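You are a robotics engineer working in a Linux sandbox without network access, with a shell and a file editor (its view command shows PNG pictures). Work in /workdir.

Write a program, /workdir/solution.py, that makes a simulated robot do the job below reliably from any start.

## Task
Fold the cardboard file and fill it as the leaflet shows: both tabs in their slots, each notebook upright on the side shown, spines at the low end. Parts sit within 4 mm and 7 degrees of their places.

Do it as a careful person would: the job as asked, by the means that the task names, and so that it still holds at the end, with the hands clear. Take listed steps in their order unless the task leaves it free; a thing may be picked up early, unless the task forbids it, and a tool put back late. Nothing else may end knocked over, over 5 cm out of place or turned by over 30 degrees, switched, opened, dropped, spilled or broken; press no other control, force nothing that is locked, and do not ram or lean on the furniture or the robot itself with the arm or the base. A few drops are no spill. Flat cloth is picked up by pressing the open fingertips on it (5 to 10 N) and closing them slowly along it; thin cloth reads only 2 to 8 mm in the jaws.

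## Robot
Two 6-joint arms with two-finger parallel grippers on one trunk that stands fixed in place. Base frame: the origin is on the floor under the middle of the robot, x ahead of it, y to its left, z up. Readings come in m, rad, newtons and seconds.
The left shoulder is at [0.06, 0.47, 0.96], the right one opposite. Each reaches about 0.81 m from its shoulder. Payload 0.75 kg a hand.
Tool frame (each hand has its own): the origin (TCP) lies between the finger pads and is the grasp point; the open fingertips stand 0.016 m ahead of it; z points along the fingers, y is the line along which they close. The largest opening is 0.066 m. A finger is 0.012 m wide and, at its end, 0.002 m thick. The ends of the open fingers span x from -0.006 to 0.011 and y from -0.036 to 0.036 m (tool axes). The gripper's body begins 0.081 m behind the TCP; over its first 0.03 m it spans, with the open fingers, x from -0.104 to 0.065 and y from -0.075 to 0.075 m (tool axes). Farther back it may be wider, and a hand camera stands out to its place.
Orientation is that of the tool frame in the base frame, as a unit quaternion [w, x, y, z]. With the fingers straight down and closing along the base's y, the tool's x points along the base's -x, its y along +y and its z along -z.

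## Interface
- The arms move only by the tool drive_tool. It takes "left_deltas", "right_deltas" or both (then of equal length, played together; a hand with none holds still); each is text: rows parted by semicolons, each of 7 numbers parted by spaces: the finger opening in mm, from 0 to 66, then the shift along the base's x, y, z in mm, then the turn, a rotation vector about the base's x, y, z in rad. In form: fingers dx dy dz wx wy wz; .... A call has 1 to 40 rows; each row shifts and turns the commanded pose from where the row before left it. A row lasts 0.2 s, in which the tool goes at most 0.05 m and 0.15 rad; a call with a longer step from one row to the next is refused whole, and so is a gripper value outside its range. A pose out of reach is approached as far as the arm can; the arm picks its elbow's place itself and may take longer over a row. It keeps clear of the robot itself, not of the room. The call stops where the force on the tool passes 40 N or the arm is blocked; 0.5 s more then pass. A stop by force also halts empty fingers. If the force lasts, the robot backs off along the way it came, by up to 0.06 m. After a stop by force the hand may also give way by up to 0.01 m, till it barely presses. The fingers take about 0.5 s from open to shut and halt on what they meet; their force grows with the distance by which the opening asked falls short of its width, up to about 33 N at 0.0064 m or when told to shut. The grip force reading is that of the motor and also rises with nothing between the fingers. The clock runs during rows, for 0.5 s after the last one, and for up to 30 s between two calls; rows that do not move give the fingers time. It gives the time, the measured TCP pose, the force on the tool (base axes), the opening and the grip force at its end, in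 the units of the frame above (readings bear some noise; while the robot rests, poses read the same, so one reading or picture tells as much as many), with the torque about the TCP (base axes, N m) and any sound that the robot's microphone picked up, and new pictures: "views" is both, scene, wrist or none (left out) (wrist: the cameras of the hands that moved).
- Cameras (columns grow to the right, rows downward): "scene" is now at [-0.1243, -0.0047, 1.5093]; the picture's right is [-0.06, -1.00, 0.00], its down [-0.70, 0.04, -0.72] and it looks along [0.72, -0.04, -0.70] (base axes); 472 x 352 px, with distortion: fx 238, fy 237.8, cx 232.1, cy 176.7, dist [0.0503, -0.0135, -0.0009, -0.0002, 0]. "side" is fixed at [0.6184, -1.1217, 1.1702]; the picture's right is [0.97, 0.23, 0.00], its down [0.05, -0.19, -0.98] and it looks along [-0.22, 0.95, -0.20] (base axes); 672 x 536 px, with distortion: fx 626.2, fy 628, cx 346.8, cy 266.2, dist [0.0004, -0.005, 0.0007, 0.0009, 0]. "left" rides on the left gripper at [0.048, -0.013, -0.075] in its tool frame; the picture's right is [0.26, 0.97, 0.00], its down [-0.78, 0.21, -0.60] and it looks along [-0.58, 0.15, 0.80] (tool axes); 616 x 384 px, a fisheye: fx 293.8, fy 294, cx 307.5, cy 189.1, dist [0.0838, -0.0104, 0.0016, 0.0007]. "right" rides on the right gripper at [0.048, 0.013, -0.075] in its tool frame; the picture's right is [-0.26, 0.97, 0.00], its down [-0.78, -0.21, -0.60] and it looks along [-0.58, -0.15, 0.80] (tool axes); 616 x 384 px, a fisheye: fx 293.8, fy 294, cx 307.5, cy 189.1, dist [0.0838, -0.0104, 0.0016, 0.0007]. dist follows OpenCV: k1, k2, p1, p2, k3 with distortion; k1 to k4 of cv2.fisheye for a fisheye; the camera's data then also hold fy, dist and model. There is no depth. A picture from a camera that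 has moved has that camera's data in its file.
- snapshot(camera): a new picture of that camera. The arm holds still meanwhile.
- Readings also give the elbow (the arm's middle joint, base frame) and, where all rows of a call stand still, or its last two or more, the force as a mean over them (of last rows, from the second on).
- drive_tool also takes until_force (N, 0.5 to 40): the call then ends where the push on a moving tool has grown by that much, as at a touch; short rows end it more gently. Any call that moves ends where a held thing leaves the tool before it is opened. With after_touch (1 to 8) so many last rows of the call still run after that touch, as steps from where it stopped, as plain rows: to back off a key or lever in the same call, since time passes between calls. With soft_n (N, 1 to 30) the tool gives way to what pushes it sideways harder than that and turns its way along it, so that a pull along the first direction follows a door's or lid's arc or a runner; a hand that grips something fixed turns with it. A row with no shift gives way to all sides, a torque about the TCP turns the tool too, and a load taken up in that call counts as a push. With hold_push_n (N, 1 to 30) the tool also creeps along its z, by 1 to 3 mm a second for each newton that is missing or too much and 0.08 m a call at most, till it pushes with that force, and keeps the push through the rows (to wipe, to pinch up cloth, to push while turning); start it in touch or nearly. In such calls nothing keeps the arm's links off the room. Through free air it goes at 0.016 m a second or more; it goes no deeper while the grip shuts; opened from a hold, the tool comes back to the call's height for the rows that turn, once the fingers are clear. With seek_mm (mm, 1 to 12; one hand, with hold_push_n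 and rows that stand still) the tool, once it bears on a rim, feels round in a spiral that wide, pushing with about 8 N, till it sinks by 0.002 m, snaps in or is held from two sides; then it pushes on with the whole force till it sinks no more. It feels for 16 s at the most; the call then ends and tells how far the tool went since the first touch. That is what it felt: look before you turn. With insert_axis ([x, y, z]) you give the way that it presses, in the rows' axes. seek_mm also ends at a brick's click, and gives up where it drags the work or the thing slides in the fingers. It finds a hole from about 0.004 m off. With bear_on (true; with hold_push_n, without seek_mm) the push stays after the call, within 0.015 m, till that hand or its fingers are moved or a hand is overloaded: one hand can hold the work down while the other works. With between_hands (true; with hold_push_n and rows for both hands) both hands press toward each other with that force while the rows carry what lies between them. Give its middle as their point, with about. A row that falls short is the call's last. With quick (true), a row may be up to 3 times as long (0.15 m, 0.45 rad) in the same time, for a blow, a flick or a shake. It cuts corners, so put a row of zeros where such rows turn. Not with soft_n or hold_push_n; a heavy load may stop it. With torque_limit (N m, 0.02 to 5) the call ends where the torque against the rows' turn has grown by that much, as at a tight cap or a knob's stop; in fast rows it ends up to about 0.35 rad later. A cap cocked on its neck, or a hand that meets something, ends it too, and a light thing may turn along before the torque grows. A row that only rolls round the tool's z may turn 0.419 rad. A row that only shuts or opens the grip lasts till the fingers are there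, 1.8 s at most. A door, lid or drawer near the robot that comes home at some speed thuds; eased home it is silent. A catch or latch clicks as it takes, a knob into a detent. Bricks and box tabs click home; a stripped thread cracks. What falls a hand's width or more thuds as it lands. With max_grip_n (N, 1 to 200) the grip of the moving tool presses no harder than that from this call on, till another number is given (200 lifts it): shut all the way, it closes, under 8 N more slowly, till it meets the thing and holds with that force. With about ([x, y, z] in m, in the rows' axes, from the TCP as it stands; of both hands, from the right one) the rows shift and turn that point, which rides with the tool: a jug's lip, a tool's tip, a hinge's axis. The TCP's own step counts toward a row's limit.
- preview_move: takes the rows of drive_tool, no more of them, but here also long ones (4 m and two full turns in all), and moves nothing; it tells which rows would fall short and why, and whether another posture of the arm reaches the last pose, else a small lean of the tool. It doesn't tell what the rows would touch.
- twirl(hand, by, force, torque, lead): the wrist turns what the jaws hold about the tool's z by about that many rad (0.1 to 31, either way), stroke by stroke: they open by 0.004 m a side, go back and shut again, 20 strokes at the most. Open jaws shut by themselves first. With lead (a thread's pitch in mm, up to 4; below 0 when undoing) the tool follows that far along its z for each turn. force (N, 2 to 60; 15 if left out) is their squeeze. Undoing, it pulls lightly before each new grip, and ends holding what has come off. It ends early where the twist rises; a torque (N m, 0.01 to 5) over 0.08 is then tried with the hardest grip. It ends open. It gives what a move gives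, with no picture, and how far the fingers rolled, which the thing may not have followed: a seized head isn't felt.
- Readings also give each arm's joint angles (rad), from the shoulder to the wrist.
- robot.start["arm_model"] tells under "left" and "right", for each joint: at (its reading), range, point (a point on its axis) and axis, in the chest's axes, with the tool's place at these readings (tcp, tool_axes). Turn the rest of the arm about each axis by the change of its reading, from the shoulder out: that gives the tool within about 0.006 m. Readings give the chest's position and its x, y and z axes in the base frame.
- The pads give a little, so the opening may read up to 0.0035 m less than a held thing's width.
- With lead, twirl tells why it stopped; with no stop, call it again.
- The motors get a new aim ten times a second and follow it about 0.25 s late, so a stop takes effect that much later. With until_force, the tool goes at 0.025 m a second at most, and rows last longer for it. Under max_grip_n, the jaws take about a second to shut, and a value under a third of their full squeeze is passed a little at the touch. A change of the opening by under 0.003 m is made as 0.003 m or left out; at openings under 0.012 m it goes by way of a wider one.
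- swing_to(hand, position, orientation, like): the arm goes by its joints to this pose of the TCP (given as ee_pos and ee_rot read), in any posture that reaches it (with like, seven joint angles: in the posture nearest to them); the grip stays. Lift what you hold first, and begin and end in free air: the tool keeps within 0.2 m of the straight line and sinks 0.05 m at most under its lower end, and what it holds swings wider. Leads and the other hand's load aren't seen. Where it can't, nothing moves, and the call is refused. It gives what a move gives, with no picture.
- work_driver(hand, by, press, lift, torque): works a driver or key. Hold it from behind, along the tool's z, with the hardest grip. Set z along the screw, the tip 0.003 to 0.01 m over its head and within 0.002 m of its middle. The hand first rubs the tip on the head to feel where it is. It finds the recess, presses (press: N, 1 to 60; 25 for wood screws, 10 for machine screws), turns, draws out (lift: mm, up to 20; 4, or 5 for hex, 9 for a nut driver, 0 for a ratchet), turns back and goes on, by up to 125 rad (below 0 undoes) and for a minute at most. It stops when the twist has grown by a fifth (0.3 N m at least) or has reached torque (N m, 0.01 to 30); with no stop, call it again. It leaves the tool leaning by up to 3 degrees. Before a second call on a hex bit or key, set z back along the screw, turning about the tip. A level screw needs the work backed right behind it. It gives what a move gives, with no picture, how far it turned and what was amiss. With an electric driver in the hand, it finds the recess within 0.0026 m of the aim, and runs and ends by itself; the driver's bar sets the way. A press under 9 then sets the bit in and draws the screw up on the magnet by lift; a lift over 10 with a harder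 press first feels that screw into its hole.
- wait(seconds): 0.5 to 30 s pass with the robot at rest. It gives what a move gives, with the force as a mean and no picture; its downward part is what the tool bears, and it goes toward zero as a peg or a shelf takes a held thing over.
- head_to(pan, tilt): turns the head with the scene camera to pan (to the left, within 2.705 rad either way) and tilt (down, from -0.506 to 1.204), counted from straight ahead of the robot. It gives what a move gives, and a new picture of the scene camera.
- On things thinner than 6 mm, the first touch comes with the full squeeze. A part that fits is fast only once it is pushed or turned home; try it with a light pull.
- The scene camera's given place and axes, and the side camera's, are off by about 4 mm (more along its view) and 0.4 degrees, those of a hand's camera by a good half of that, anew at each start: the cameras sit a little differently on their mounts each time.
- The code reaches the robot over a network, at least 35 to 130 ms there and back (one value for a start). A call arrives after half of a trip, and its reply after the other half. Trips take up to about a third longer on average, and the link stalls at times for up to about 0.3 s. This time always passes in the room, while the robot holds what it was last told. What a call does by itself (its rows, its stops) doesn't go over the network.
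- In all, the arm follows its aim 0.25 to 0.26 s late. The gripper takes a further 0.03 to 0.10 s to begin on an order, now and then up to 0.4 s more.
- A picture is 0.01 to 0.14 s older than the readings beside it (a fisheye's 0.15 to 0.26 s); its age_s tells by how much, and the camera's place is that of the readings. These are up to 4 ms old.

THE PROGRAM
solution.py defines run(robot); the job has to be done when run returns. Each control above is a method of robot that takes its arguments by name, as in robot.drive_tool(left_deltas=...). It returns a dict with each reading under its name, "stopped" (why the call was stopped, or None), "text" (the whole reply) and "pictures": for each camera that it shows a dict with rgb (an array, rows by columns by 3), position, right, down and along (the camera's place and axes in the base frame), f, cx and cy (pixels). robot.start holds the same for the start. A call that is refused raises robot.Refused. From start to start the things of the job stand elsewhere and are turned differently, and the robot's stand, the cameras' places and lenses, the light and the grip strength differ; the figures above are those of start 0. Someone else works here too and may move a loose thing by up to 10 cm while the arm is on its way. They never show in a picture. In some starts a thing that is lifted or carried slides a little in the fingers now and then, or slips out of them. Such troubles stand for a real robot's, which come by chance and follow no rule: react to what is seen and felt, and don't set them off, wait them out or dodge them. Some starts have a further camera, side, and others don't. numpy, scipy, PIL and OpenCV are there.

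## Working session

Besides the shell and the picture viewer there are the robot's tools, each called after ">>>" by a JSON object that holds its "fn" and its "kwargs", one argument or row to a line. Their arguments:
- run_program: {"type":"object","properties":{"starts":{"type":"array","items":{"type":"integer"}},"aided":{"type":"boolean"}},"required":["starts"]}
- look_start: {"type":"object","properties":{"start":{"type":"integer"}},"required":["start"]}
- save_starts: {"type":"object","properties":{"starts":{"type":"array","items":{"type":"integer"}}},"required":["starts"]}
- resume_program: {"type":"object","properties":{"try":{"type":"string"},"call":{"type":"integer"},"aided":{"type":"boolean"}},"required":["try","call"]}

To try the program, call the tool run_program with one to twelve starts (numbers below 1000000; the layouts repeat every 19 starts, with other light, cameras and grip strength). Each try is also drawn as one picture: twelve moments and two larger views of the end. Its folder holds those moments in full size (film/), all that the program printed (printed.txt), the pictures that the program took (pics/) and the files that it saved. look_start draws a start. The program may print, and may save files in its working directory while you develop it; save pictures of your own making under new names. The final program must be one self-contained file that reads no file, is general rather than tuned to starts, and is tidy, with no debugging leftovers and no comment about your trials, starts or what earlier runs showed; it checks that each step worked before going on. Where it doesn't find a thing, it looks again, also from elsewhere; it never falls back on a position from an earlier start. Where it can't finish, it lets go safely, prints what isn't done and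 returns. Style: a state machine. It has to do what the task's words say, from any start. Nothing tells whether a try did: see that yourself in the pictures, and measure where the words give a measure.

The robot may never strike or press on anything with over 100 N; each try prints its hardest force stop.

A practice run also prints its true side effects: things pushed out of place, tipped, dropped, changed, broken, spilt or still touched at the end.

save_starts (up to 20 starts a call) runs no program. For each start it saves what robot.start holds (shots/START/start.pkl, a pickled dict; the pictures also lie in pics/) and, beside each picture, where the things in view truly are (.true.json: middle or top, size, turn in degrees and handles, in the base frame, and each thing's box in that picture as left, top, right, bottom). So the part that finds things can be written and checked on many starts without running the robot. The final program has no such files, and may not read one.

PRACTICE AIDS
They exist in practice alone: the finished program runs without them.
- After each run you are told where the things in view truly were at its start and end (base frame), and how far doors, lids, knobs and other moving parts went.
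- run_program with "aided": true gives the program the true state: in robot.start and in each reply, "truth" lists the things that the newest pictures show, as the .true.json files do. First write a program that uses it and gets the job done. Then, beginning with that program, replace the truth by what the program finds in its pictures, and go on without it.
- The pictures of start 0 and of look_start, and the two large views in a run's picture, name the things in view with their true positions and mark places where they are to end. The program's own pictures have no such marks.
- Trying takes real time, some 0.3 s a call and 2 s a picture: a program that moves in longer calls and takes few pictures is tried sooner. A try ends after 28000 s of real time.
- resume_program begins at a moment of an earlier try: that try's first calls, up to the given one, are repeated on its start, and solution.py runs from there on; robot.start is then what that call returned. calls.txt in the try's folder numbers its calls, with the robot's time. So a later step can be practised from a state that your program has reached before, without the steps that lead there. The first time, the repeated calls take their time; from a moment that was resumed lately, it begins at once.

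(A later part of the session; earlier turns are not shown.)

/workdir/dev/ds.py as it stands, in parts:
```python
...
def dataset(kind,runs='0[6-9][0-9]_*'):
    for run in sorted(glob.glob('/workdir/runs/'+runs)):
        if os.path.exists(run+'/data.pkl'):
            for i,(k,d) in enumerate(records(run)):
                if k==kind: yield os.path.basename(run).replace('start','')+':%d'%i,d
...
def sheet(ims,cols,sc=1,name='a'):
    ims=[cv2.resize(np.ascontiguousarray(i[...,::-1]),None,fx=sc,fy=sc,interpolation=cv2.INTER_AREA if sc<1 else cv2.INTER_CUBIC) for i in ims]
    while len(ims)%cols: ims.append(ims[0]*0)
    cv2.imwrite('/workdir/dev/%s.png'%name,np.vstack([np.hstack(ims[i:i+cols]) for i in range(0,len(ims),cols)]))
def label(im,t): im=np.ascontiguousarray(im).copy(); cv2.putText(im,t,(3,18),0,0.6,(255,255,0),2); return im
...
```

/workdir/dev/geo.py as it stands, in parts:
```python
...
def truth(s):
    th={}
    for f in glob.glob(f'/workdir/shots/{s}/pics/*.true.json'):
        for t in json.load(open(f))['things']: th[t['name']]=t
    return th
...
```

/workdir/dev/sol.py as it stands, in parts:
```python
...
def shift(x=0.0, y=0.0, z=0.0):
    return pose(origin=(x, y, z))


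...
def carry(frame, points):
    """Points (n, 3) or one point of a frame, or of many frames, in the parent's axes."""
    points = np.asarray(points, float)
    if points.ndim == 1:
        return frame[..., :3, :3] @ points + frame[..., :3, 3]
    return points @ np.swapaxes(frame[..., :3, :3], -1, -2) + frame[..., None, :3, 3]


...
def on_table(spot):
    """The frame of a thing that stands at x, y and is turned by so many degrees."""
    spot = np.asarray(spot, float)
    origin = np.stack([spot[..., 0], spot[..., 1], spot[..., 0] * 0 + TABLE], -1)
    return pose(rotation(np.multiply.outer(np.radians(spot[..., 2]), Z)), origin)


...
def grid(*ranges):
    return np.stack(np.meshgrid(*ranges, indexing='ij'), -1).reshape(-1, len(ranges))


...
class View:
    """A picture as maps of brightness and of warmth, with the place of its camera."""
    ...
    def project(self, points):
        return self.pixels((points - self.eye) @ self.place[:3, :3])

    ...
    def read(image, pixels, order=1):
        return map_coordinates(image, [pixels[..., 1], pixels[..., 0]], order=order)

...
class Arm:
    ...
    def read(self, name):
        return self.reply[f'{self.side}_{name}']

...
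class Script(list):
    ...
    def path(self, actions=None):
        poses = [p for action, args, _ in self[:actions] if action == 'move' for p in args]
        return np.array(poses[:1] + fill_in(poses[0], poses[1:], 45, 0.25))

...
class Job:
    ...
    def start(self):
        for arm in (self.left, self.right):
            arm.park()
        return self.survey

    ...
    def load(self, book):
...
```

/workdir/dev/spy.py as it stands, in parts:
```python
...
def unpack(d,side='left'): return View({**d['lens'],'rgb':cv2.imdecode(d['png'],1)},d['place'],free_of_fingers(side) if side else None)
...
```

```bash
cd /workdir; cat src/70_plan.py src/80_job.py
```

```text
# ---------------------------------------------------------------- planning

SPOTS = grid(np.arange(260, 620, 20), np.arange(-140, 480, 20), np.arange(-180, 180, 10))
EASY, BARELY = 0.22, 0.08


class Planner:
    """Tells how easily a step is done with the file at some spot, and where to take the file if it is not."""

    def __init__(self, room, left, right):
        self.room, self.left, self.right = room, left, right

    def ways(self, fold, state):
        """The left arm works; where the file has to be held, the arms may also change parts."""
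        scripts = fold.moves(state)
        return [(self.left, script) for script in scripts] + [(self.right, script) for script in scripts if script.holds]

    def script_ease(self, arm, script, shape, spots):
        ease = script.margins(arm, spots).max((0, 1))
        if len(script.carried) > 1:
            swept = carry(np.array(script.carried[1:]), shape).reshape(-1, 3)
            fair = np.flatnonzero(ease > 0)
            ease[fair[self.room.clearance(carry(on_table(spots[fair]), swept)).min(1) < 6]] = 0
        if script.holds:
            fair = ease > 0
            ease[fair] = np.minimum(ease[fair], script.hold_margins(arm, spots[fair]).max(0))
        return ease

    def book_margins(self, book, way, spots):
        grip, gate, draw = way
        earlier = BOOKS[:[other.name for other in BOOKS].index(book.name)]
        room, files = self.room.without(book.name, *[other.name for other in earlier]), on_table(spots)
        routes = book_route(book, room.books[book.name], files @ book.place, gate, draw)
        gaps = [room.clearance(carry(routes[:, 3:10], outline_of(book.size)))]
        for other in earlier:
            in_file = carry(inverse(files)[:, None] @ routes[:, 3:10], outline_of(book.size))
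            gaps.append(box_distance(in_file, *standing(other.place, other.size)))
        margins = self.right.reach.margins(routes @ book_hold(book, *grip), room, straightest=0.05)
        return margins * (np.min(gaps, (0, 2, 3)) > 12)

    def ease(self, step, state, spots):
        """The ease of each way to do a step, at each spot."""
        if isinstance(step, Book):
            return np.array([self.book_margins(step, way, spots).max((0, 1)) for way in ways_to_load(step)])
        shape = shape_of(state)
        return np.array([self.script_ease(*way, shape, spots) for way in self.ways(step, state)])

    def best_ease(self, step, state, spots):
        """The ease of the best way at each spot; the file stays at one spot for both notebooks."""
        ease = np.full(len(spots), 0.4)
        for part in BOOKS if isinstance(step, Book) else [step]:
            fair = ease > 0
            ways = self.ease(part, state, spots[fair])
            ease[fair] = np.minimum(ease[fair], (np.minimum(ways, 0.4) - 0.003 * np.arange(len(ways))[:, None]).max(0))
        return ease

    def rank_spots(self, steps, state, spots):
        """A merit for each spot: it must suit the first step, and is the better the more of the next it suits."""
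        merit, left = np.zeros(len(spots)), np.arange(len(spots))
        for i, step in enumerate(steps):
            ease = self.best_ease(step, state, spots[left])
            merit[left] += np.where(ease > BARELY / 2, ease + (ease > EASY), 0) * 0.5 ** i
            left = left[ease > BARELY / 2]
            left = left[np.argsort(-merit[left])[:1500]]
            if not len(left):
                break
            if isinstance(step, Fold):
                state = altered(state, step.result)
        return merit

    def slide(self, state, spot):
        """The arm and the script that take the file to a spot, or None. It may turn early or late on the way."""
        here, shape = on_table(state[:3]), shape_of(state)
        gap = min(4, self.room.clearance(carry(here, shape)).min() - 1)
        for powers in ((1, 1, 1), (0.5, 0.5, 2), (2, 2, 0.5)):
            route = state[:3] + spot_way(state[:3], spot) * np.linspace(0, 1, 8)[:, None] ** powers
            if self.room.holds(shape, route[1:], gap).all():
                scripts = ways_to_slide(state, inverse(here) @ on_table(route))
                for arm in (self.left, self.right):
                    for script in scripts:
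                        if script.margins(arm, state[None, :3]).max() > 0.17:
                            return arm, script
        return None

    def relocation(self, steps, state):
        """The best slide that makes the next steps easier, or else one that leads toward it; None to stay."""
        spots = np.vstack([state[:3], SPOTS[self.room.holds(shape_of(state), SPOTS)]])
        merit = self.rank_spots(steps, state, spots)
        worth = merit - 2e-4 * spot_distance(spots, state[:3])
        better = np.flatnonzero(worth > worth[0] + 0.04)
        better = better[np.argsort(-worth[better])]
        if not len(better):
            return None
        nearer = np.argsort(spot_distance(spots, spots[better[0]]))
        nearer = nearer[:np.flatnonzero(nearer == 0)[0]]
        for i in (*better[:20], *better[20:620:6], *nearer[:1200:8]):
            found = self.slide(state, spots[i])
            if found:
                return found
        return None



# ------------------------------------------------------------------ the job

class Job:
    """A state machine: each state is a method that does its part and gives the next state."""

    MOST_TRIES, MOST_TROUBLES = 5, 14

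    def __init__(self, robot):
        self.robot, self.room = robot, Room()
        self.left, self.right = Arm(robot, 'left', self.room), Arm(robot, 'right', self.room)
        self.left.partner, self.right.partner = self.right, self.left
        self.planner = Planner(self.room, self.left, self.right)
        self.chance = np.random.default_rng(0)
        self.working = self.holder = None
        self.calibrated = False
        self.state = self.expected = None
        self.loaded = []
        self.tries, self.slides, self.troubles = Counter(), 0, 0

    def run(self, state):
        while state:
            try:
                state = state()
            except (Trouble, self.robot.Refused) as trouble:
                print('Trouble:', trouble)
                self.troubles += 1
                state = self.recover if self.troubles <= self.MOST_TROUBLES else None

    # ------------------------------------------------------------- states

    def start(self):
        for arm in (self.left, self.right):
            arm.park()
        return self.survey

    def calibrate(self):
        calibrate(self.use(self.left), self.room, self.state, self.chance, 9, (280, 380))
        calibrate(self.use(self.right), self.room, self.state, self.chance, 6, (300, 500))
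        self.calibrated = True
        return self.inspect

    def inspect(self):
        self.find_file(self.left)
        return self.decide

    def decide(self):
        steps = [fold for fold in FOLDS if not fold.done(self.state)]
        steps += [book for book in BOOKS if book.name not in self.loaded]
        if not steps:
            return self.finish
        step = steps[0]
        if self.tries[step.name] >= self.MOST_TRIES:
            return self.finish
        ease = self.planner.best_ease(step, self.state, self.state[None, :3])[0]
        if ease < EASY - 0.03 and self.slides < 3 and not self.loaded:
            coming = [later for later in steps[:4] if later is not BOOKS[1]]
            found = self.planner.relocation(coming, self.state)
            if found:
                return partial(self.slide, *found)
        self.slides = 0
        return partial(self.fold if isinstance(step, Fold) else self.load, step)

    def slide(self, arm, script):
        self.slides += 1
        self.expected = np.r_[spot_of(on_table(self.state[:3]) @ script.carried[-1]), self.state[3:]]
        self.perform(arm, script)
        return self.inspect

    def fold(self, fold):
        way = self.choose_way(fold)
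        self.expected = altered(self.state, fold.result)
        self.perform(*self.planner.ways(fold, self.state)[way])
        return self.inspect

    def load(self, book):
        arm = self.use(self.right)
        self.find_books()
        way = ways_to_load(book)[self.choose_way(book)]
        margins = self.planner.book_margins(book, way, self.state[None, :3])[..., 0]
        flip, posture = np.unravel_index(margins.argmax(), margins.shape)
        hold = book_hold(book, *way[0]) @ (FLIP if flip else HERE)
        place = on_table(self.state[:3]) @ book.place
        tips = book_route(book, self.room.books[book.name], place[None], *way[1:])[0] @ hold
        arm.travel(arm.reach.joints(back(tips[0], 75))[posture])
        arm.grip(46, FULL)
        if not arm.move(tips[0], step=8):
            raise Trouble(f'the hand met something over the {book.name} notebook')
        arm.grip(0)
        if abs(arm.width - book.size[1] + 1.5) > 3.5:
            raise Trouble(f'the fingers missed the {book.name} notebook')
        arm.push = 3 * Z
        arm.move(*tips[1:3], step=10)
        arm.move(*tips[3:11])
        arm.move(up(tips[12], 130), step=4)
        arm.move(tips[12], step=7)
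        arm.push = np.zeros(3)
        arm.grip(book.size[1] + 8)
        arm.move(up(tips[12], book.depth + 15), step=8)
        arm.grip(WIDE)
        self.room.put(book, place)
        self.loaded.append(book.name)
        return self.decide

    def recover(self):
        arm = self.working
        if arm:
            arm.push = np.zeros(3)
            arm.grip(WIDE)
            arm.move(back(arm.tip, 40), up(back(arm.tip, 40), 40), step=10)
        self.release_hold()
        return self.inspect if self.calibrated else self.start

    def finish(self):
        self.use(None)

    # ------------------------------------------------------------ helpers

    def use(self, arm):
        """Only one arm is over the table at a time."""
        if self.working not in (None, arm):
            self.working.park()
        self.working = arm
        return arm

    def choose_way(self, step):
        ease = self.planner.ease(step, self.state, self.state[None, :3])[:, 0]
        self.tries[step.name] += 1
        if ease.max() < BARELY:
            raise Trouble(f'no room to {step.name}')
        worth = [min(e, 0.3) - 0.005 * way - 0.06 * self.tries[step.name, way] - (e < BARELY) for way, e in enumerate(ease)]
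        way = int(np.argmax(worth))
        self.tries[step.name, way] += 1
        return way

    def file_views(self, arm, count):
        """Pictures of the file from the places that tell most about it."""
        def slopes(joints):
            view = arm.lens.moved_to(arm.camera(joints))
            edge = contour(self.expected, view.eye)
            shown = view.shows(view.project(edge.points))
            return (state_slopes(self.expected, edge) / view.pixel_size(edge.points)[:, None])[shown] * shown.mean() ** 2 / 3

        things = carry(on_table(self.expected[:3]), shape_of(self.expected))
        candidates = viewpoints(self.use(arm), self.room, things, (280, 400), self.chance, 60)
        views = []
        for joints in most_telling(candidates, slopes, count, arm.goal):
            arm.travel(joints)
            views.append(arm.look())
        return views

    def perform(self, arm, script):
        """Play a script on the file, while the other hand holds it if need be."""
        turned = self.approach(self.use(arm), script)
        self.confirm(arm)
        self.room.file_states = [self.state, self.expected]
        if script.holds:
            hold = script.holds[script.hold_margins(arm, self.state[None, :3]).argmax()]
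            self.holder = arm.partner
            self.play(self.holder, hold, self.approach(self.holder, hold))
            if not CARD - 3.5 < self.holder.width < 4 * CARD:
                raise Trouble('the other hand missed the side')
        self.play(arm, script, turned)
        self.release_hold()
        arm.grip(WIDE)

    def approach(self, arm, script):
        """Go to where a script begins, in the posture that suits it best; gives the way round of the hand."""
        margins = script.margins(arm, self.state[None, :3])[..., 0]
        flip, posture = np.unravel_index(margins.argmax(), margins.shape)
        turned = FLIP if flip else HERE
        arm.travel(arm.reach.joints(on_table(self.state[:3]) @ script.path()[0] @ turned)[posture])
        return turned

    def play(self, arm, script, turned):
        arm.grip(script[0][2]['opening'], FULL)
        halted = False
        for i, (action, args, options) in enumerate(script):
            if action == 'go_on_alone':
                self.release_hold()
                continue
            if action != 'move':
                getattr(arm, action)(*args)
                continue
            tips = on_table(self.state[:3]) @ np.array(args) @ turned
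            first = np.linalg.norm((tips - arm.tip)[:, :3, 3], axis=1).argmin() if halted else 0
            opening = np.broadcast_to(arm.opening if options['opening'] is None else options['opening'], len(tips))[first:]
            halted = not arm.move(*tips[first:], **{**options, 'opening': opening})
            if halted and i < script.approach:
                raise Trouble('the hand met something on its way to the card')

    def release_hold(self):
        arm, self.holder = self.holder, None
        if arm:
            arm.press(0)
            arm.grip(26)
            arm.move(back(arm.tip, 85))
            arm.grip(WIDE)
            arm.park()


def run(robot):
    job = Job(robot)
    job.run(job.start)
```

```bash
cd /workdir; cat dev/spy.py dev/ds.py dev/tf.py dev/o solution.py dev/build.py; cat dev/src_081/40_view.py | head -120
```

```text
"""Development harness: logs, marks for resuming, and the true state."""
import sys,pickle,glob,os,time,traceback,json
sys.path.insert(0,'/workdir/dev')
import sol
from sol import *
np.set_printoptions(precision=1,suppress=True,linewidth=200)
AB={'fs':('side',-1),'ss':('side',1),'fsle':('ear',-1,-1),'fste':('ear',-1,1),'ssle':('ear',1,-1),'sste':('ear',1,1),'tow':('outer',1),'twt':('top',1),'tiw':('inner',1),'low':('outer',-1),'lwt':('top',-1),'liw':('inner',-1)}
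PIV={k:PANELS[n].point for k,n in AB.items()}; PIV.update(fste=(94,-92.8,1.5),sste=(94,92.8,1.5),fsle=(-94,-61.2,1.5),ssle=(-94,61.2,1.5))
def short(name): return ''.join(w[0] for w in name.replace('cardboard file','').split()) if name.startswith('cardboard file') else None
def true_file(th,old):
    st=np.zeros(15) if old is None else old.copy(); t={short(n):x for n,x in th.items() if short(n) is not None}
    for k,n in AB.items():
        if k in t: st[SLOT[n]]=t[k]['now']
    A=[];B=[];U=[];V=[]
    for k,x in t.items():
        if k=='': A.append((0,0,1.5)); B.append(x['centre'])
        elif k in AB: M=panel_frame(AB[k],st); U.append(M[:3,:3]@PANELS[AB[k]].axis); V.append(x['axis']); A.append(carry(M,PIV[k])); B.append(x['pivot'])
    if len(A)<2: return st,99,list(AB)
    A=np.array(A); B=1000*np.array(B); a0,b0=A.mean(0),B.mean(0)
    R=Rotation.align_vectors(np.vstack([B-b0,100*np.array(V)]),np.vstack([A-a0,100*np.array(U)]))[0].as_matrix()
    st[:3]=spot_of(pose(R,b0-R@a0)); return st,np.degrees(np.arccos(min(1,R[2,2]))),[k for k in AB if k not in t]
def text(st,stale=()):
    a=lambda *ks:'/'.join('%.0f%s'%(st[SLOT[AB[k]]]+0.,'?'*(k in stale)) for k in ks).replace('-0','0')
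    return '@%.0f,%.0f,%.0f F %s S %s L %s T %s'%(*st[:3],a('fs','fsle','fste'),a('ss','ssle','sste'),a('low','lwt','liw'),a('tow','twt','tiw'))
class Spy:
    def __init__(s,robot):
        s.r=robot; s.start=robot.start; s.Refused=robot.Refused; s.out=open('out.txt','w',buffering=1); s.truth={t['name']:t for t in robot.start.get('truth',[])}; s.fresh={}; s.notes=[]; s.time=0
    def pr(s,*a): print(*a,file=s.out)
    def __getattr__(s,name):
        def call(**kw):
            try: r=getattr(s.r,name)(**kw)
            except s.Refused as e: s.notes.append('REFUSED %s %s'%(name,str(e)[:90])); raise
            s.time=r.get('time_s',s.time)
            if name in('snapshot','head_to') or kw.get('views'): t={t['name']:t for t in r.get('truth',[])}; s.truth.update(t); s.fresh.update(t)
            for l in r['text'].split('\n'):
                if l.startswith('heard'): s.notes.append(l[7:])
                elif 'left the tool' in l: s.notes.append('slip')
                elif l.startswith('stopped'): s.notes.append('STOP '+l.split(':')[1].split('(')[0].strip()[:50])
                elif 'short' in l and not l.startswith('stops so') and name=='drive_tool': s.notes.append('SHORT '+l[:100])
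            return r
        return call
def pack(v): return dict(lens={k:x for k,x in v.lens.items() if k!='rgb'},png=cv2.imencode('.png',v.rgb)[1],place=v.place)
def unpack(d,side='left'): return View({**d['lens'],'rgb':cv2.imdecode(d['png'],1)},d['place'],free_of_fingers(side) if side else None)
def keep(kind,**d):
    with open('data.pkl','ab') as f: pickle.dump((kind,d),f)
def records(run):
    with open(run+'/data.pkl','rb') as f:
        while True:
            try: yield pickle.load(f)
            except EOFError: return
START=int(os.getcwd().split('start')[-1]) if 'start' in os.getcwd() else None
class Logged(Job):
    stands=9; true=None; doing='begin'; stop_at=None
    def mark(s):
        d={k:v for k,v in vars(s).items() if k not in('robot','left','right','planner','working','holder')}
        arms={a.side:{k:v for k,v in vars(a).items() if k not in('robot','lens','room','partner')} for a in(s.left,s.right)}
        for a in arms.values(): a['reply']={k:v for k,v in a['reply'].items() if k!='pictures'}
        pickle.dump((d,arms,s.working and s.working.side,s.robot.truth),open('mark%d.pkl'%s.robot.r._n,'wb'))
    def unmark(s,run,n):
        d,arms,w,s.robot.truth=pickle.load(open('/workdir/runs/%s/mark%d.pkl'%(run,n),'rb')); vars(s).update(d); s.planner=Planner(s.room,s.left,s.right)
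        for a in(s.left,s.right): vars(a).update(arms[a.side]); a.room=s.room
        s.working=w and getattr(s,w)
    force={}
    def choose_way(s,step):
        w=super().choose_way(step)
        if step.name in s.force: order=s.force[step.name]; n=len(step.moves(s.state)); w=w//n*n+order[(s.tries[step.name]-1)%len(order)]
        pass; s.doing='%s:%d(%.2f)'%(step.name.replace('the ',''),w,s.planner.ease(step,s.state,s.state[None,:3])[w,0]); return w
    def slide(s,arm,script):
        s.doing='slide %s %s'%(arm.side[0],spot_of(on_table(s.state[:3])@script.carried[-1]).round().astype(int)); return super().slide(arm,script)
    def decide(s):
        for f in FOLDS[-2:]:
            if s.tries[f.name]>=s.stands and not f.done(s.state): sol.FOLDS[sol.FOLDS.index(f)]=f._replace(done=lambda st:True)
        nxt=super().decide()
        if s.stop_at and s.stop_at(s,nxt): return None
        return nxt
    watch=()
    def shown(s,i,n,N,a):
        if 'latch' in s.doing: return a[0]=='pause' or a[0]=='go_on_alone' or a[0]=='grip' and a[1][0] in(0,14,40) or a[0]=='move' and i>n and a[2]['opening'] in(26,16)
        return i>=n and (a[0]=='move' or a[0]=='grip')
    def decide_on(s): pass
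    def perform(s,arm,script):
        if any(w in s.doing for w in s.watch):
            def show():
                r=s.robot; r.fresh={}
                for c in ('side' if 'side' in r.start['pictures'] else 'scene',arm.side): r.snapshot(camera=c)
                t,tilt,stale=true_file(r.fresh,s.true); e=TALL if 'tall' in s.doing else LOW; D=inverse(on_table(s.state[:3]))
                r.pr('      %s dx %.0f tilt %.0f tip %s w %.0f %s'%(text(t,stale).split(' L ')[0][13:] if 'stand' in s.doing else '%.0f/%.0f/%.0f'%tuple(strip_angles(t,e))+' foot %.1f %.1f'%tuple(along_strip(e,strip_angles(t,e),WALL_X[e][3]-WALL_X[e][2])),(D@on_table(t[:3]))[0,3],tilt,(D@arm.tip)[:3,3].round().astype(int),arm.width,' '.join(r.notes))); r.notes.clear()
            arm.show=show; old=list(script); script.clear(); n=script.approach
            for i,a in enumerate(old):
                if a[0]=='move' and len(a[1])>50: h=len(a[1])//2; script.extend([('move',a[1][:h],a[2]),('show',(),{})]); a=('move',a[1][h:],a[2])
                script.append(a)
                if s.shown(i,n,len(old),a): script.append(('show',(),{}))
        super().perform(arm,script); vars(arm).pop('show',0)
    def recover(s): s.robot.notes.append('RECOVER'); return super().recover()
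    def note_truth(s,extra=''):
        r=s.robot
        if r.fresh: s.true,tilt,stale=true_file(r.fresh,s.true); t=text(s.true,stale)+(' TILT %.0f'%tilt if tilt>1.5 else '')
        else: t=''
        r.pr('%4d %-28s %s %s %s'%(r.r._n,s.doing,t,extra,' '.join(r.notes))); r.notes.clear(); s.doing='(look)'
class Aided(Logged):
    def survey(s):
        from pl2 import layout
        from geo import truth
        for pan,tilt in((0.15,0.8),(0.6,0.8),(-0.35,0.8)): r=s.robot.head_to(pan=pan,tilt=tilt); p=r['pictures']['scene']; keep('scene',view=pack(View(p,camera_place(p))),head=(pan,tilt),truth=r['truth'])
        s.robot.head_to(pan=0.15,tilt=0.8); th={**truth(START%19),**s.robot.truth}; s.true=true_file(th,None)[0]; _,room=layout(START%19,th); vars(s.room).update(vars(room))
        s.state=s.expected=s.true.copy(); s.room.file_states=[s.state]; return s.calibrate
    def find_file(s,arm):
        s.robot.fresh={}; views=s.file_views(arm,2); doing=s.doing; s.note_truth()
        keep('file',views=[pack(v) for v in views],side=arm.side,before=s.state,expected=s.expected,true=s.true,doing=doing); s.state=s.expected=s.true.copy(); s.room.file_states=[s.state]
    def confirm(s,arm):
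        s.robot.fresh={}; v=arm.look(); t=true_file(s.robot.fresh,s.true)[0]; keep('hover',view=pack(v),side=arm.side,state=s.state,true=t,doing=s.doing)
        if spot_distance(t[:3],s.state[:3])>10: s.robot.notes.append('MOVED'); s.expected=t; raise Trouble('moved')
    def book_views(s):
        arm=s.right; things=np.vstack([carry(s.room.books[b.name],outline_of(b.size)) for b in BOOKS if b.name not in s.loaded] or [carry(s.room.books[b.name],outline_of(b.size)) for b in BOOKS])
        s.robot.fresh={}; views=[]
        for q in viewpoints(s.use(arm),s.room,things,(280,420),s.chance,2): arm.travel(q); views.append(arm.look())
        keep('books',views=[pack(v) for v in views],truth=dict(s.robot.truth),loaded=list(s.loaded))
    def true_book(s,b): t=s.robot.truth[b.name+' notebook']; return on_table((*1000*np.array(t['centre'][:2]),t['yaw']))@shift(z=1000*t['centre'][2]-b.size[2]/2-TABLE),t['tilt']
    def find_books(s):
        s.book_views()
        for b in BOOKS: s.room.put(b,s.true_book(b)[0])
    def load(s,book):
        nxt=super().load(book); s.robot.fresh={}; s.file_views(s.right,1); s.note_truth(); s.report(); return nxt
    def report(s):
        for b in BOOKS:
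            if b.name in s.loaded: F,tilt=s.true_book(b); D=inverse(on_table(s.true[:3]))@F; s.robot.pr('    ',b.name,D[:3,3],'yaw %.0f tilt %.0f'%(spot_of(D)[2],tilt))
def launch(robot,cls,resume=None,first='decide',**attrs):
    spy=Spy(robot); t=time.time()
    if resume: spy.start=pickle.load(open('/workdir/runs/%s/start.pkl'%resume[0],'rb'))
    pickle.dump(dict(spy.start),open('start.pkl','wb')); job=cls(spy)
    if resume: job.unmark(*resume)
    for k,v in attrs.items(): setattr(cls,k,staticmethod(v) if callable(v) else v)
    try: job.run(getattr(job,first) if resume else job.start)
    except Exception: spy.pr(traceback.format_exc()[-900:])
    spy.pr('END',job.doing,' '.join(spy.notes),'sim %.0f real %.0f'%(spy.time,time.time()-t))
import sys; sys.path.insert(0,'/workdir/dev')
from spy import *
def dataset(kind,runs='0[6-9][0-9]_*'):
    for run in sorted(glob.glob('/workdir/runs/'+runs)):
        if os.path.exists(run+'/data.pkl'):
            for i,(k,d) in enumerate(records(run)):
                if k==kind: yield os.path.basename(run).replace('start','')+':%d'%i,d
def item(tag):
    r,i=tag.split(':'); return list(records('/workdir/runs/'+r.replace('_','_start')))[int(i)][1]
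def sheet(ims,cols,sc=1,name='a'):
    ims=[cv2.resize(np.ascontiguousarray(i[...,::-1]),None,fx=sc,fy=sc,interpolation=cv2.INTER_AREA if sc<1 else cv2.INTER_CUBIC) for i in ims]
    while len(ims)%cols: ims.append(ims[0]*0)
    cv2.imwrite('/workdir/dev/%s.png'%name,np.vstack([np.hstack(ims[i:i+cols]) for i in range(0,len(ims),cols)]))
def label(im,t): im=np.ascontiguousarray(im).copy(); cv2.putText(im,t,(3,18),0,0.6,(255,255,0),2); return im
def dots(im,q,c):
    for x,y in np.round(q).astype(int):
        if 0<=x<im.shape[1] and 0<=y<im.shape[0]: im[y,x]=c
    return im
def grey(a,lo,hi): return np.repeat((np.clip((a-lo)/(hi-lo),0,1)*255).astype(np.uint8)[...,None],3,2)
if __name__=='__main__':
    for kind in ('scene','file','hover','books'):
        c=Counter(t.split(':')[0].split('_')[1] for t,d in dataset(kind)); print(kind,sum(c.values()),dict(c))
    F=list(dataset('file')); rng=np.random.default_rng(1); ims=[]; seen=set()
    for i in rng.permutation(len(F)):
        t,d=F[i]; s=t.split(':')[0].split('_')[1]
        if s not in seen and d['true'][3]>40: seen.add(s); ims.append(label(unpack(d['views'][0],d['side']).rgb,t+' '+d['doing']))
    sheet(ims[:12],3,0.75)
from ds import *
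from multiprocessing import Pool
def canon(st):
    st=st.copy()
    for e in (LOW,TALL): st[SLOT['top',e]]+=st[SLOT['inner',e]]; st[SLOT['inner',e]]=0
    return st
def diff(a,b): d=canon(a)-canon(b); d[2]=(d[2]+180)%360-180; return d
def one(x):
    t,d=x; views=[unpack(p,d['side']).tell_card(d['expected'][:2]) for p in d['views']]; t0=time.time(); ex=d['expected']
    for f in FOLDS:
        if d['doing'].startswith(f.name.replace('the ','')) and t>'078': ex=altered(ex,f.result)
    be=np.r_[ex[:3],d['before'][3:]]
    guesses=[ex] if abs(ex-be).max()<1 else [ex,be]
    st,doubt,q=fit_file(views,guesses,24,9); wide=0
    if q<QW: st,doubt,q=fit_file(views,guesses,160,60); wide=1
    sh,fo=support(views,d['true']).sum(1)
    return t,d['doing'],st,d['true'],doubt,q,wide,time.time()-t0,fo/max(sh,1)
QW=0.75
TOL=np.array([4,4,1.5,4,12,12,4,12,12,4,6,9,6,10,9])
if __name__=='__main__':
    F=list(dataset('file',sys.argv[1]))[::int(sys.argv[2])]
    R=Pool(2).map(one,F,1); pickle.dump(R,open('/tmp/R.pkl','wb')); D=np.array([diff(r[2],r[3]) for r in R]); bad=(abs(D)>TOL).any(1)
    print(len(R),'bad',bad.sum(),'wide',sum(r[6] for r in R),'time %.1f'%np.mean([r[7] for r in R])); print([''.join(str(k)[:3] for k in n) for n in SLOT])
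    print('med',np.median(D,0)); print('p90',np.percentile(abs(D),90,axis=0)); print('q',np.percentile([r[5] for r in R],[0,2,10,50,90])*100)
    for r,d,b in list(zip(R,D,bad)):
        if b and int(sys.argv[3] if len(sys.argv)>3 else 1): print(r[0],r[1][:22],'q %.2f/%.2f w%d'%(r[5],r[8],r[6]),' '.join('%s:%.0f/%.0f(%.1f)'%((['x','y','a']+[k for n in SLOT for k in AB if AB[k]==n])[i],canon(r[2])[i],canon(r[3])[i],r[4][i]) for i in np.flatnonzero(abs(d)>TOL)[:5]))
#!/bin/bash
# dev/o [run] [first pattern]: the log from the first line that matches on
n=$(ls -d /workdir/runs/* | tail -1 | xargs basename | cut -d_ -f1); [ -n "$1" ] && [ "$1" != . ] && n=$1
for d in /workdir/runs/${n}_*; do basename $d; awk -v p="${2:-.}" '$0~p{f=1} f||/STOP|TILT|SHORT|RECOVER|MOVED|REFUSED|!!/' $d/out.txt | sed -E 's/ +/ /g; s/first/1/; s/second/2/; s/ wall//' | cut -c1-170; grep -h "Trouble\|Not done" $d/printed.txt | sort | uniq -c | cut -c1-150; done
import sys; sys.path.insert(0,'/workdir/dev')
from spy import *
def run(robot):
    launch(robot,Aided,watch=('latch low',),stands=2,MOST_TRIES=4,MOST_TROUBLES=4,stop_at=lambda s,n: START!=8 and latched(s.state,LOW))
import glob
open('/workdir/dev/sol.py','w').write(''.join(open(f).read() for f in sorted(glob.glob('/workdir/src/*.py'))).rstrip()+'\n')

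# ---------------------------------------------------------------- pictures

OPEN_FINGERS = [np.array([(0, 108), (224, 88), (230, 130), (128, 384), (0, 384)]),
                np.array([(376, 165), (396, 136), (505, 208), (616, 242), (616, 384), (406, 384)])]


def camera_place(picture):
    axes = np.array([picture['right'], picture['down'], picture['along']]).T
    return pose(axes, 1000 * np.array(picture['position']))


def free_of_fingers(side):
    mask = np.ones((384, 616), np.uint8)
    cv2.fillPoly(mask, OPEN_FINGERS, 0)
    return mask if side == 'left' else mask[:, ::-1]


class View:
    """A picture as maps of brightness and of warmth, with the place of its camera."""

    def __init__(self, picture, place, usable=None):
        self.lens, self.place, self.rgb = picture, place, picture['rgb']
        log = np.log(self.rgb.astype(np.float32) + 10)
        self.light = gaussian_filter(log.mean(2), 0.6)
        self.warmth = gaussian_filter(0.7 * log[..., 0] + 0.3 * log[..., 1] - log[..., 2], 0.8)
        self.usable = np.ones(self.light.shape, np.uint8) if usable is None else usable

    @property
    def eye(self):
        return self.place[:3, 3]

    def moved_to(self, place):
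        other = copy(self)
        other.place = place
        return other

    def project(self, points):
        return self.pixels((points - self.eye) @ self.place[:3, :3])

    def pixels(self, q):
        k, ahead = self.lens['dist'], np.maximum(q[..., 2], 1e-3)
        if self.lens['model'] == 'fisheye':
            r = np.maximum(np.hypot(q[..., 0], q[..., 1]), 1e-9)
            t = np.minimum(np.arctan2(r, q[..., 2]), 1.5)
            scale = t * np.polyval([k[3], k[2], k[1], k[0], 1], t * t) / r
            x, y = q[..., 0] * scale, q[..., 1] * scale
        else:
            a, b = np.clip(q[..., 0] / ahead, -2, 2), np.clip(q[..., 1] / ahead, -2, 2)
            r2 = a * a + b * b
            scale = np.polyval([k[4], k[1], k[0], 1], np.minimum(r2, 3))
            x = a * scale + 2 * k[2] * a * b + k[3] * (r2 + 2 * a * a)
            y = b * scale + k[2] * (r2 + 2 * b * b) + 2 * k[3] * a * b
        return np.stack([self.lens['f'] * x + self.lens['cx'], self.lens['fy'] * y + self.lens['cy']], -1)

    def shows(self, pixels):
        return self.read(self.usable, pixels, 0) > 0

    @staticmethod
    def read(image, pixels, order=1):
        return map_coordinates(image, [pixels[..., 1], pixels[..., 0]], order=order)

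    def pixel_size(self, points):
        return np.linalg.norm(points - self.eye, axis=-1) / self.lens['f']

    def profiles(self, edge, offsets):
        """The pixels on lines across the edge, at offsets of about so many pixels."""
        middle = self.project(edge.points)
        step = self.project(edge.points + edge.across * self.pixel_size(edge.points)[:, None]) - middle
        return middle[:, None] + offsets[:, None] * step[:, None]

    def contrast(self, image, edge, frames, width):
        """For each frame that may carry an outline, how much higher the image is inside it than outside."""
        inside, outside = (self.project(carry(frames, edge.points + k * width * edge.across)) for k in (-1, 1))
        drop = np.clip(self.read(image, inside) - self.read(image, outside), -0.3, 0.3)
        return (drop * self.shows(inside) * self.shows(outside)).sum(-1)

    def find_edges(self, image, edge, reach):
        """How many pixels farther out the image has each edge point, and which of them it has."""
        offsets = np.arange(-reach - 1, reach + 1.01, 0.25)
        pixels = self.profiles(edge, offsets)
        line = self.read(image, pixels)
        drop = line[:, :-8] - line[:, 8:]
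        drop = np.where(edge.outer[:, None], drop, abs(drop))
        best = drop.argmax(1)
        found = self.shows(pixels).all(1) & (drop.max(1) > 0.06) & (best > 0) & (best < drop.shape[1] - 1)
        return offsets[4:-4][best], found

    def camera_slopes(self, edge):
        """How many pixels each edge point seems to move for a twist of the camera."""
        axes = self.place[:3, :3]
        return -np.hstack([edge.across @ axes, turning(edge, axes.T, self.eye)]) / self.pixel_size(edge.points)[:, None]


def robust_step(slopes, misses, spread, scale, away=0):
    """The change that best explains the misses, of figures that are so far away from what was expected."""
    step = np.zeros(len(spread))
    for _ in range(6):
        weighted = slopes.T / (1 + ((misses - slopes @ step) / scale) ** 2)
        step = np.linalg.solve(weighted @ slopes + np.diag(spread ** -2.0), weighted @ misses - away / spread ** 2)
    return step
```

```bash
cd /workdir; cat /tmp/tf.txt; cat dev/pl2.py | head -40; cat dev/geo.py | head -40; python3 - <<'E'
import sys; sys.path.insert(0,'/workdir/dev')
from geo import truth
for n,t in truth(3).items():
    if not n.startswith('cardboard file '): print(n,{k:v for k,v in t.items() if k not in('name','box')})
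E
```

```text
from cal1 import *
from geo import truth
LEAF={2:(.68,.27,-91),4:(.66,.2,-89),5:(.715,.017,-100),6:(.7,.26,-88),10:(.79,.25,-97),12:(.72,.22,-88),13:(.68,.38,-50),17:(.74,.26,-89)}
def layout(s,th=None):
    th=th or truth(s); room=Room(); t=th.get('file leaflet'); x,y,a=(*t['centre'][:2],t['yaw']) if t else LEAF[s]
    room.things['leaflet']=(on_table((1000*x,1000*y,a))@shift(0,-26,133)@hinge((0,0,0),X,-28),np.array([210,8,150]))
    for b in BOOKS: t=th[b.name+' notebook']; room.put(b,on_table((*1000*np.array(t['centre'][:2]),t['yaw']))@shift(z=10))
    room.things['rack']=(room.books['orange']@shift(0,-36,-10),RACK*(.5,.5,1))
    P=grid(np.arange(90)*10+100,np.arange(140)*10-600).reshape(90,140,2)
    room.bare=((P-(170,0))@unit([400,430])>0)&((P-(420,620))@unit([400,-300])>-150) if s in (0,1,8,9,13,14,16) else (P[...,0]>(270 if s in (10,17) else 215))&(P[...,1]<640)
    return true_state(th),room
class A:
    def __init__(s,h,room): s.side=h; s.reach=Reach(h); s.room=room
if __name__=='__main__':
  for s in map(int,sys.argv[1:]):
    st,room=layout(s); P=Planner(room,A('left',room),A('right',room)); P.left.partner,P.right.partner=P.right,P.left; txt='START %d %s:'%(s,st[:3].round()); t=time.time(); steps=FOLDS+list(BOOKS); st0=st
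    for i,f in enumerate(steps):
        for hop in range(3):
            e=P.ease(f,st,st[None,:3])[:,0]
            if e.max()>EASY: break
            r=P.relocation(steps[i:i+4],st)
            if r is None: break
            st=st.copy(); st[:3]=spot_of(on_table(st[:3])@r[1].carried[-1]); txt+=' >%s%s'%(r[0].side[0],st[:3].round().astype(int))
        k=(np.minimum(e,.3)-.01*np.arange(len(e))).argmax(); txt+=' %d:%d%s'%(i,k,'' if e[k]>EASY else '(%.2f!)'%e[k])
        if isinstance(f,Fold): st=altered(st,f.result)
        else: room.put(f,on_table(st[:3])@f.place)
    print(txt,'%.0fs'%(time.time()-t),flush=True)
import pickle,json,glob
import numpy as np, cv2
from collections import defaultdict
from PIL import Image
def truth(s):
    th={}
    for f in glob.glob(f'/workdir/shots/{s}/pics/*.true.json'):
        for t in json.load(open(f))['things']: th[t['name']]=t
    return th
def project(pic,P):
    P=np.asarray(P,float); sh=P.shape[:-1]; P=P.reshape(-1,3)
    R=np.array([pic['right'],pic['down'],pic['along']]); Q=(P-np.array(pic['position']))@R.T
    d=pic['dist']
    if pic['model']=='fisheye':
        r=np.hypot(Q[:,0],Q[:,1]); th=np.arctan2(r,Q[:,2]); t2=th*th
        td=th*(1+t2*(d[0]+t2*(d[1]+t2*(d[2]+t2*d[3])))); s=td/np.maximum(r,1e-9)
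        x,y=Q[:,0]*s,Q[:,1]*s
    else:
        a,b=Q[:,0]/Q[:,2],Q[:,1]/Q[:,2]; r2=a*a+b*b; k=1+r2*(d[0]+r2*(d[1]+r2*d[4]))
        x=a*k+2*d[2]*a*b+d[3]*(r2+2*a*a); y=b*k+d[2]*(r2+2*b*b)+2*d[3]*a*b
    return np.stack([pic['f']*x+pic['cx'],pic['fy']*y+pic['cy']],-1).reshape(*sh,2)
if __name__=='__main__':
    acc=defaultdict(list)
    for s in range(19):
        th=truth(s); f=th['cardboard file']
        y=np.radians(f['yaw']); 
        if 'cardboard file tall inner wall' in th and 'cardboard file low inner wall' in th:
            a=np.array(th['cardboard file tall inner wall']['handles'][0])-np.array(th['cardboard file low inner wall']['handles'][0]); y=np.arctan2(a[1],a[0])
        R=np.array([[np.cos(y),np.sin(y),0],[-np.sin(y),np.cos(y),0],[0,0,1]])
        for n,t in th.items():
            if n.startswith('cardboard file '):
                for k in ['centre','pivot']: acc[n,k].append(R@(np.array(t[k])-f['centre']))
                acc[n,'axis'].append(R@np.array(t['axis'])/1000)
                if 'handles' in t: acc[n,'h'].append(R@(np.array(t['handles'][0])-f['centre']))
    for k in sorted(acc): print(k,np.round(np.mean(acc[k],0)*1000,1),np.round(np.std(acc[k],0)*1000,1))
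cardboard file {'centre': [0.37, 0.34, 0.741], 'size': [0.194, 0.063, 0.003], 'yaw': -88.0, 'tilt': 0, 'foot_top_z': [0.74, 0.743]}
orange notebook {'centre': [0.361, -0.11, 0.842], 'size': [0.15, 0.022, 0.185], 'yaw': 34.0, 'tilt': 0, 'foot_top_z': [0.75, 0.935]}
green notebook {'centre': [0.401, -0.169, 0.855], 'size': [0.155, 0.024, 0.21], 'yaw': 34.0, 'tilt': 0, 'foot_top_z': [0.75, 0.96]}
notebook rack {'centre': [0.381, -0.14, 0.775], 'size': [0.124, 0.164, 0.07], 'yaw': -56.0, 'tilt': 0, 'foot_top_z': [0.74, 0.81]}
file leaflet {'centre': [0.64, 0.282, 0.873], 'size': [0.42, 0.193, 0.265], 'yaw': -72.0, 'tilt': 0, 'foot_top_z': [0.74, 1.005]}
```

```bash
cd /workdir; cat > dev/vs.py <<'E'
from ds import *
F=list(dataset('scene')); seen={}
for t,d in F:
    s=int(t.split(':')[0].split('_')[1])%19
    if d['head'][0]==0.15: seen[s]=label(unpack(d['view'],None).rgb,t)
for s in range(19):
    if s not in seen: seen[s]=label(pickle.load(open('/workdir/shots/%d/start.pkl'%s,'rb'))['pictures']['scene']['rgb'],'shot %d'%s)
ks=[int(a) for a in sys.argv[1:]]
sheet([seen[k] for k in ks],3,1.1)
E
python3 dev/build.py; python3 dev/vs.py 2 3 5 8 13 17 0 10 15
```

```text
(no output)
```

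View /workdir/dev/a.png

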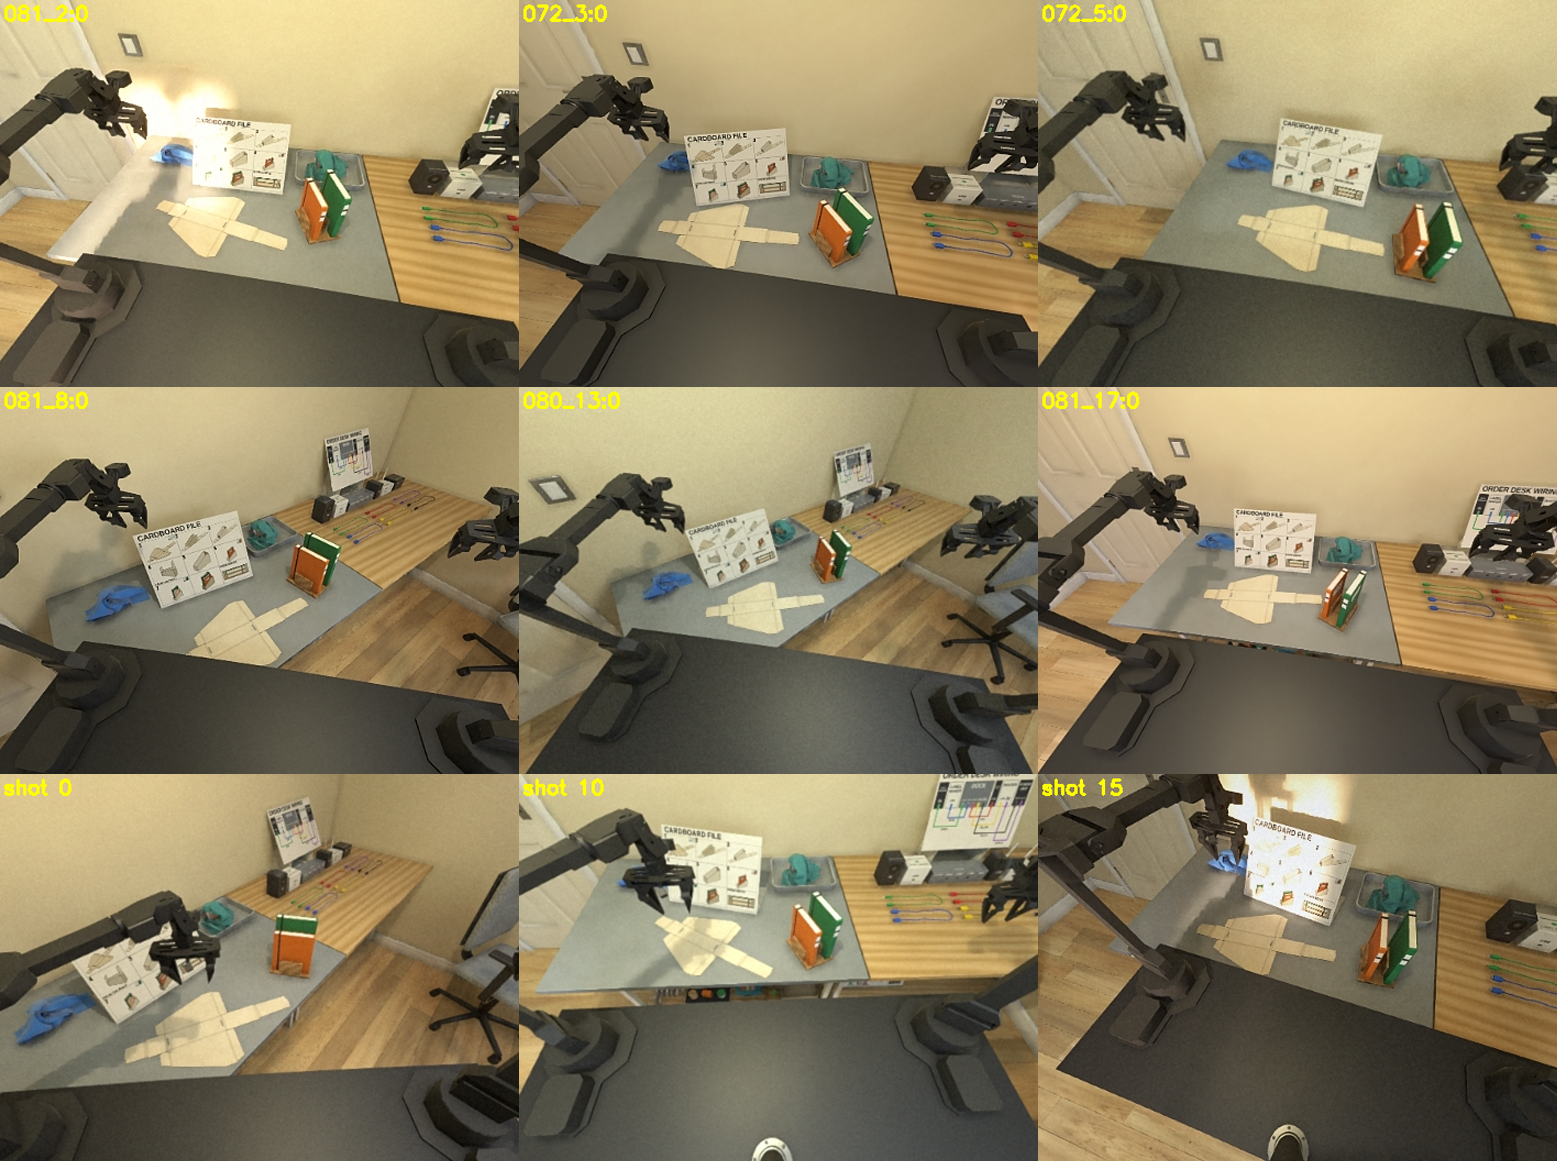

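```bash
cd /workdir; cat /tmp/tf.txt; cat > dev/vb.py <<'E'
from ds import *
F=list(dataset('books')); ims=[]
def tb(T,b): t=T[b.name+' notebook']; return on_table((*1000*np.array(t['centre'][:2]),t['yaw']))@shift(z=1000*t['centre'][2]-b.size[2]/2-TABLE)
print([(t,d['loaded']) for t,d in F])
for t,d in F[:12:2]:
    v=unpack(d['views'][0],'right'); row=[]
    for b in BOOKS:
        P=carry(tb(d['truth'],b),grid(np.arange(-90,90,.25),np.arange(-20,20,.25),[b.size[2]])); q=v.project(P)
        im=np.stack([View.read(v.rgb[...,c].astype(float),q,3) for c in range(3)],-1).reshape(720,160,3).transpose(1,0,2).clip(0,255).astype(np.uint8).copy()
        for sx in(-1,1):
            for sy in(-1,1): cv2.circle(im,(int(360+sx*b.size[0]*2),int(80+sy*b.size[1]*2)),2,(255,0,255),-1)
        row.append(im)
    ims+=row
sheet(ims,2,1)
E
python3 dev/vb.py
```

```text
[('077_17:50', []), ('077_17:51', ['orange']), ('077_2:56', []), ('077_2:57', ['orange']), ('077_6:54', []), ('077_6:55', ['orange']), ('080_13:60', []), ('080_13:61', ['orange']), ('080_17:64', []), ('080_17:65', ['orange']), ('081_8:56', []), ('081_8:57', ['orange'])]
```

View /workdir/dev/a.png

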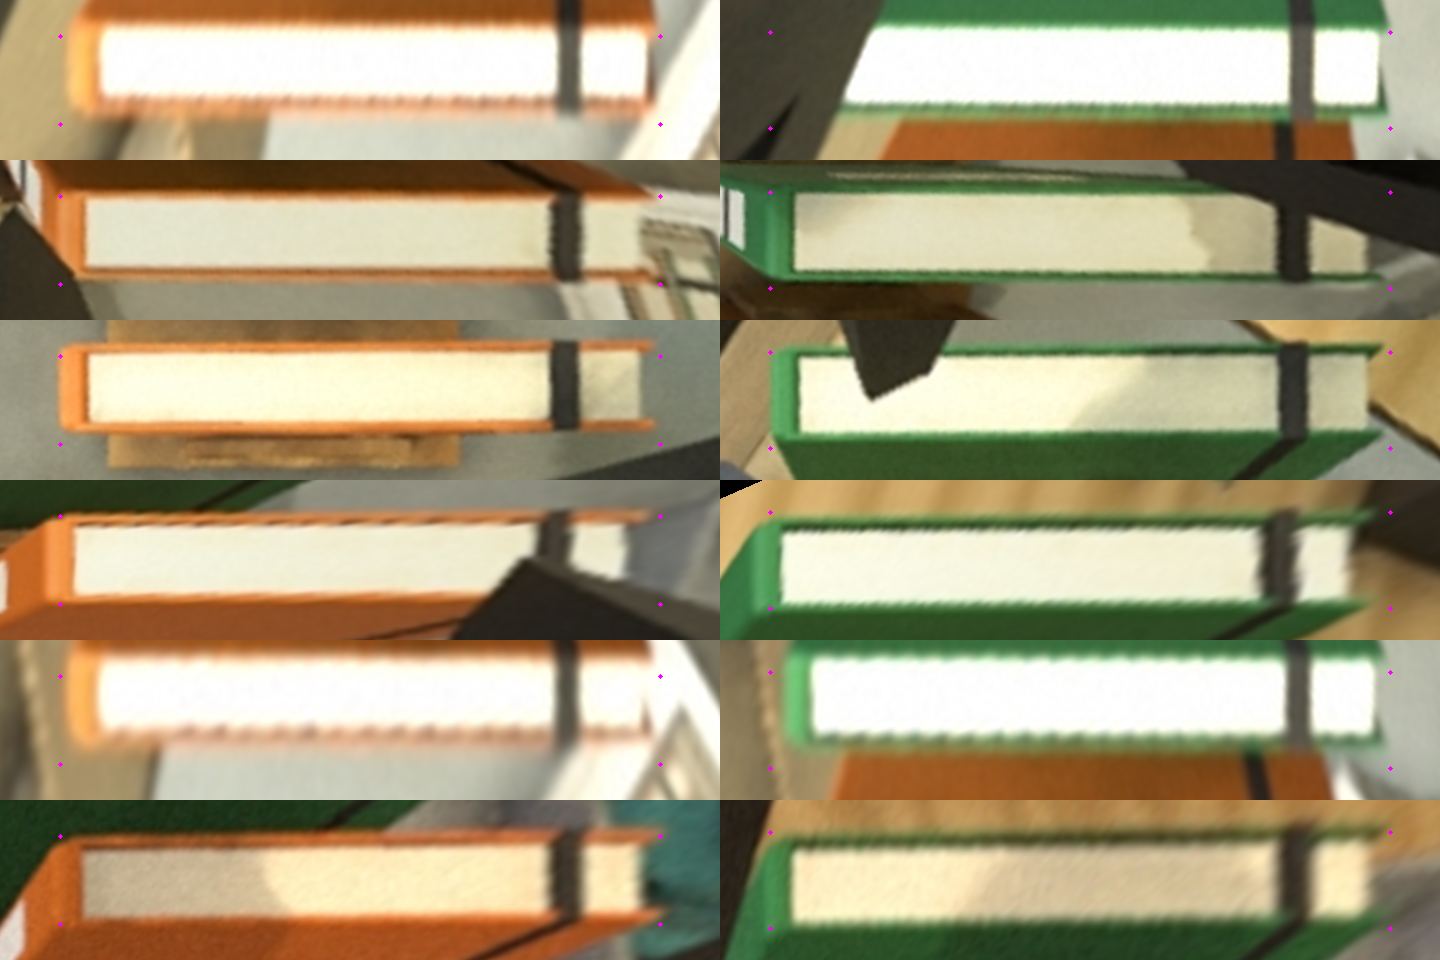

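```bash
cd /workdir; cat /tmp/tf.txt; ps aux | grep tf.py | head -3
```

```text
194 bad 7 wide 6 time 2.7
['sid-1', 'ear-1-1', 'ear-11', 'sid1', 'ear1-1', 'ear11', 'out1', 'top1', 'inn1', 'out-1', 'top-1', 'inn-1']
med [-0.5  0.  -0.  -0.2 -0.6  0.3 -0.2 -0.1  0.5 -0.1  0.4  0.  -0.3  0.9  0. ]
p90 [1.3 0.9 0.2 1.3 2.9 3.8 1.1 3.1 3.8 1.  2.  0.  1.7 3.8 0. ]
q [13.2 83.3 89.8 97.4 99.8]
080_17:41 slide l [400 180 100] q 0.92/0.97 w0 fsle:85/65(1.0) ssle:86/62(1.0) low:86/53(0.7) lwt:179/138(1.0)
080_2:37 raise low wall:4(0.50) q 0.91/0.91 w0 fsle:29/56(3.3) ssle:31/51(4.3)
080_2:43 slide l [420 260 -60] q 0.96/0.93 w0 twt:4/-2(4.5)
080_2:47 latch low wall:1(0.41) q 0.94/0.95 w1 fsle:86/54(1.0) ssle:85/53(1.0) low:86/45(1.0) lwt:179/128(1.0)
080_4:35 latch low wall:0(0.38) q 0.13/0.55 w1 x:218/529(5.1) y:63/263(5.6) a:-116/-90(2.1) fs:66/52(3.4) fsle:86/53(6.0)
080_4:43 latch low wall:1(0.48) q 0.84/0.88 w0 fsle:85/58(1.0) ssle:85/52(1.0) low:87/43(0.6) lwt:179/94(0.9)
081_8:7 lift first low ear:0(0 q 1.00/1.00 w0 twt:7/0(4.5)
agent    13070  0.0  0.0   4320  2660 ?        S    01:01   0:00 grep tf.py
```

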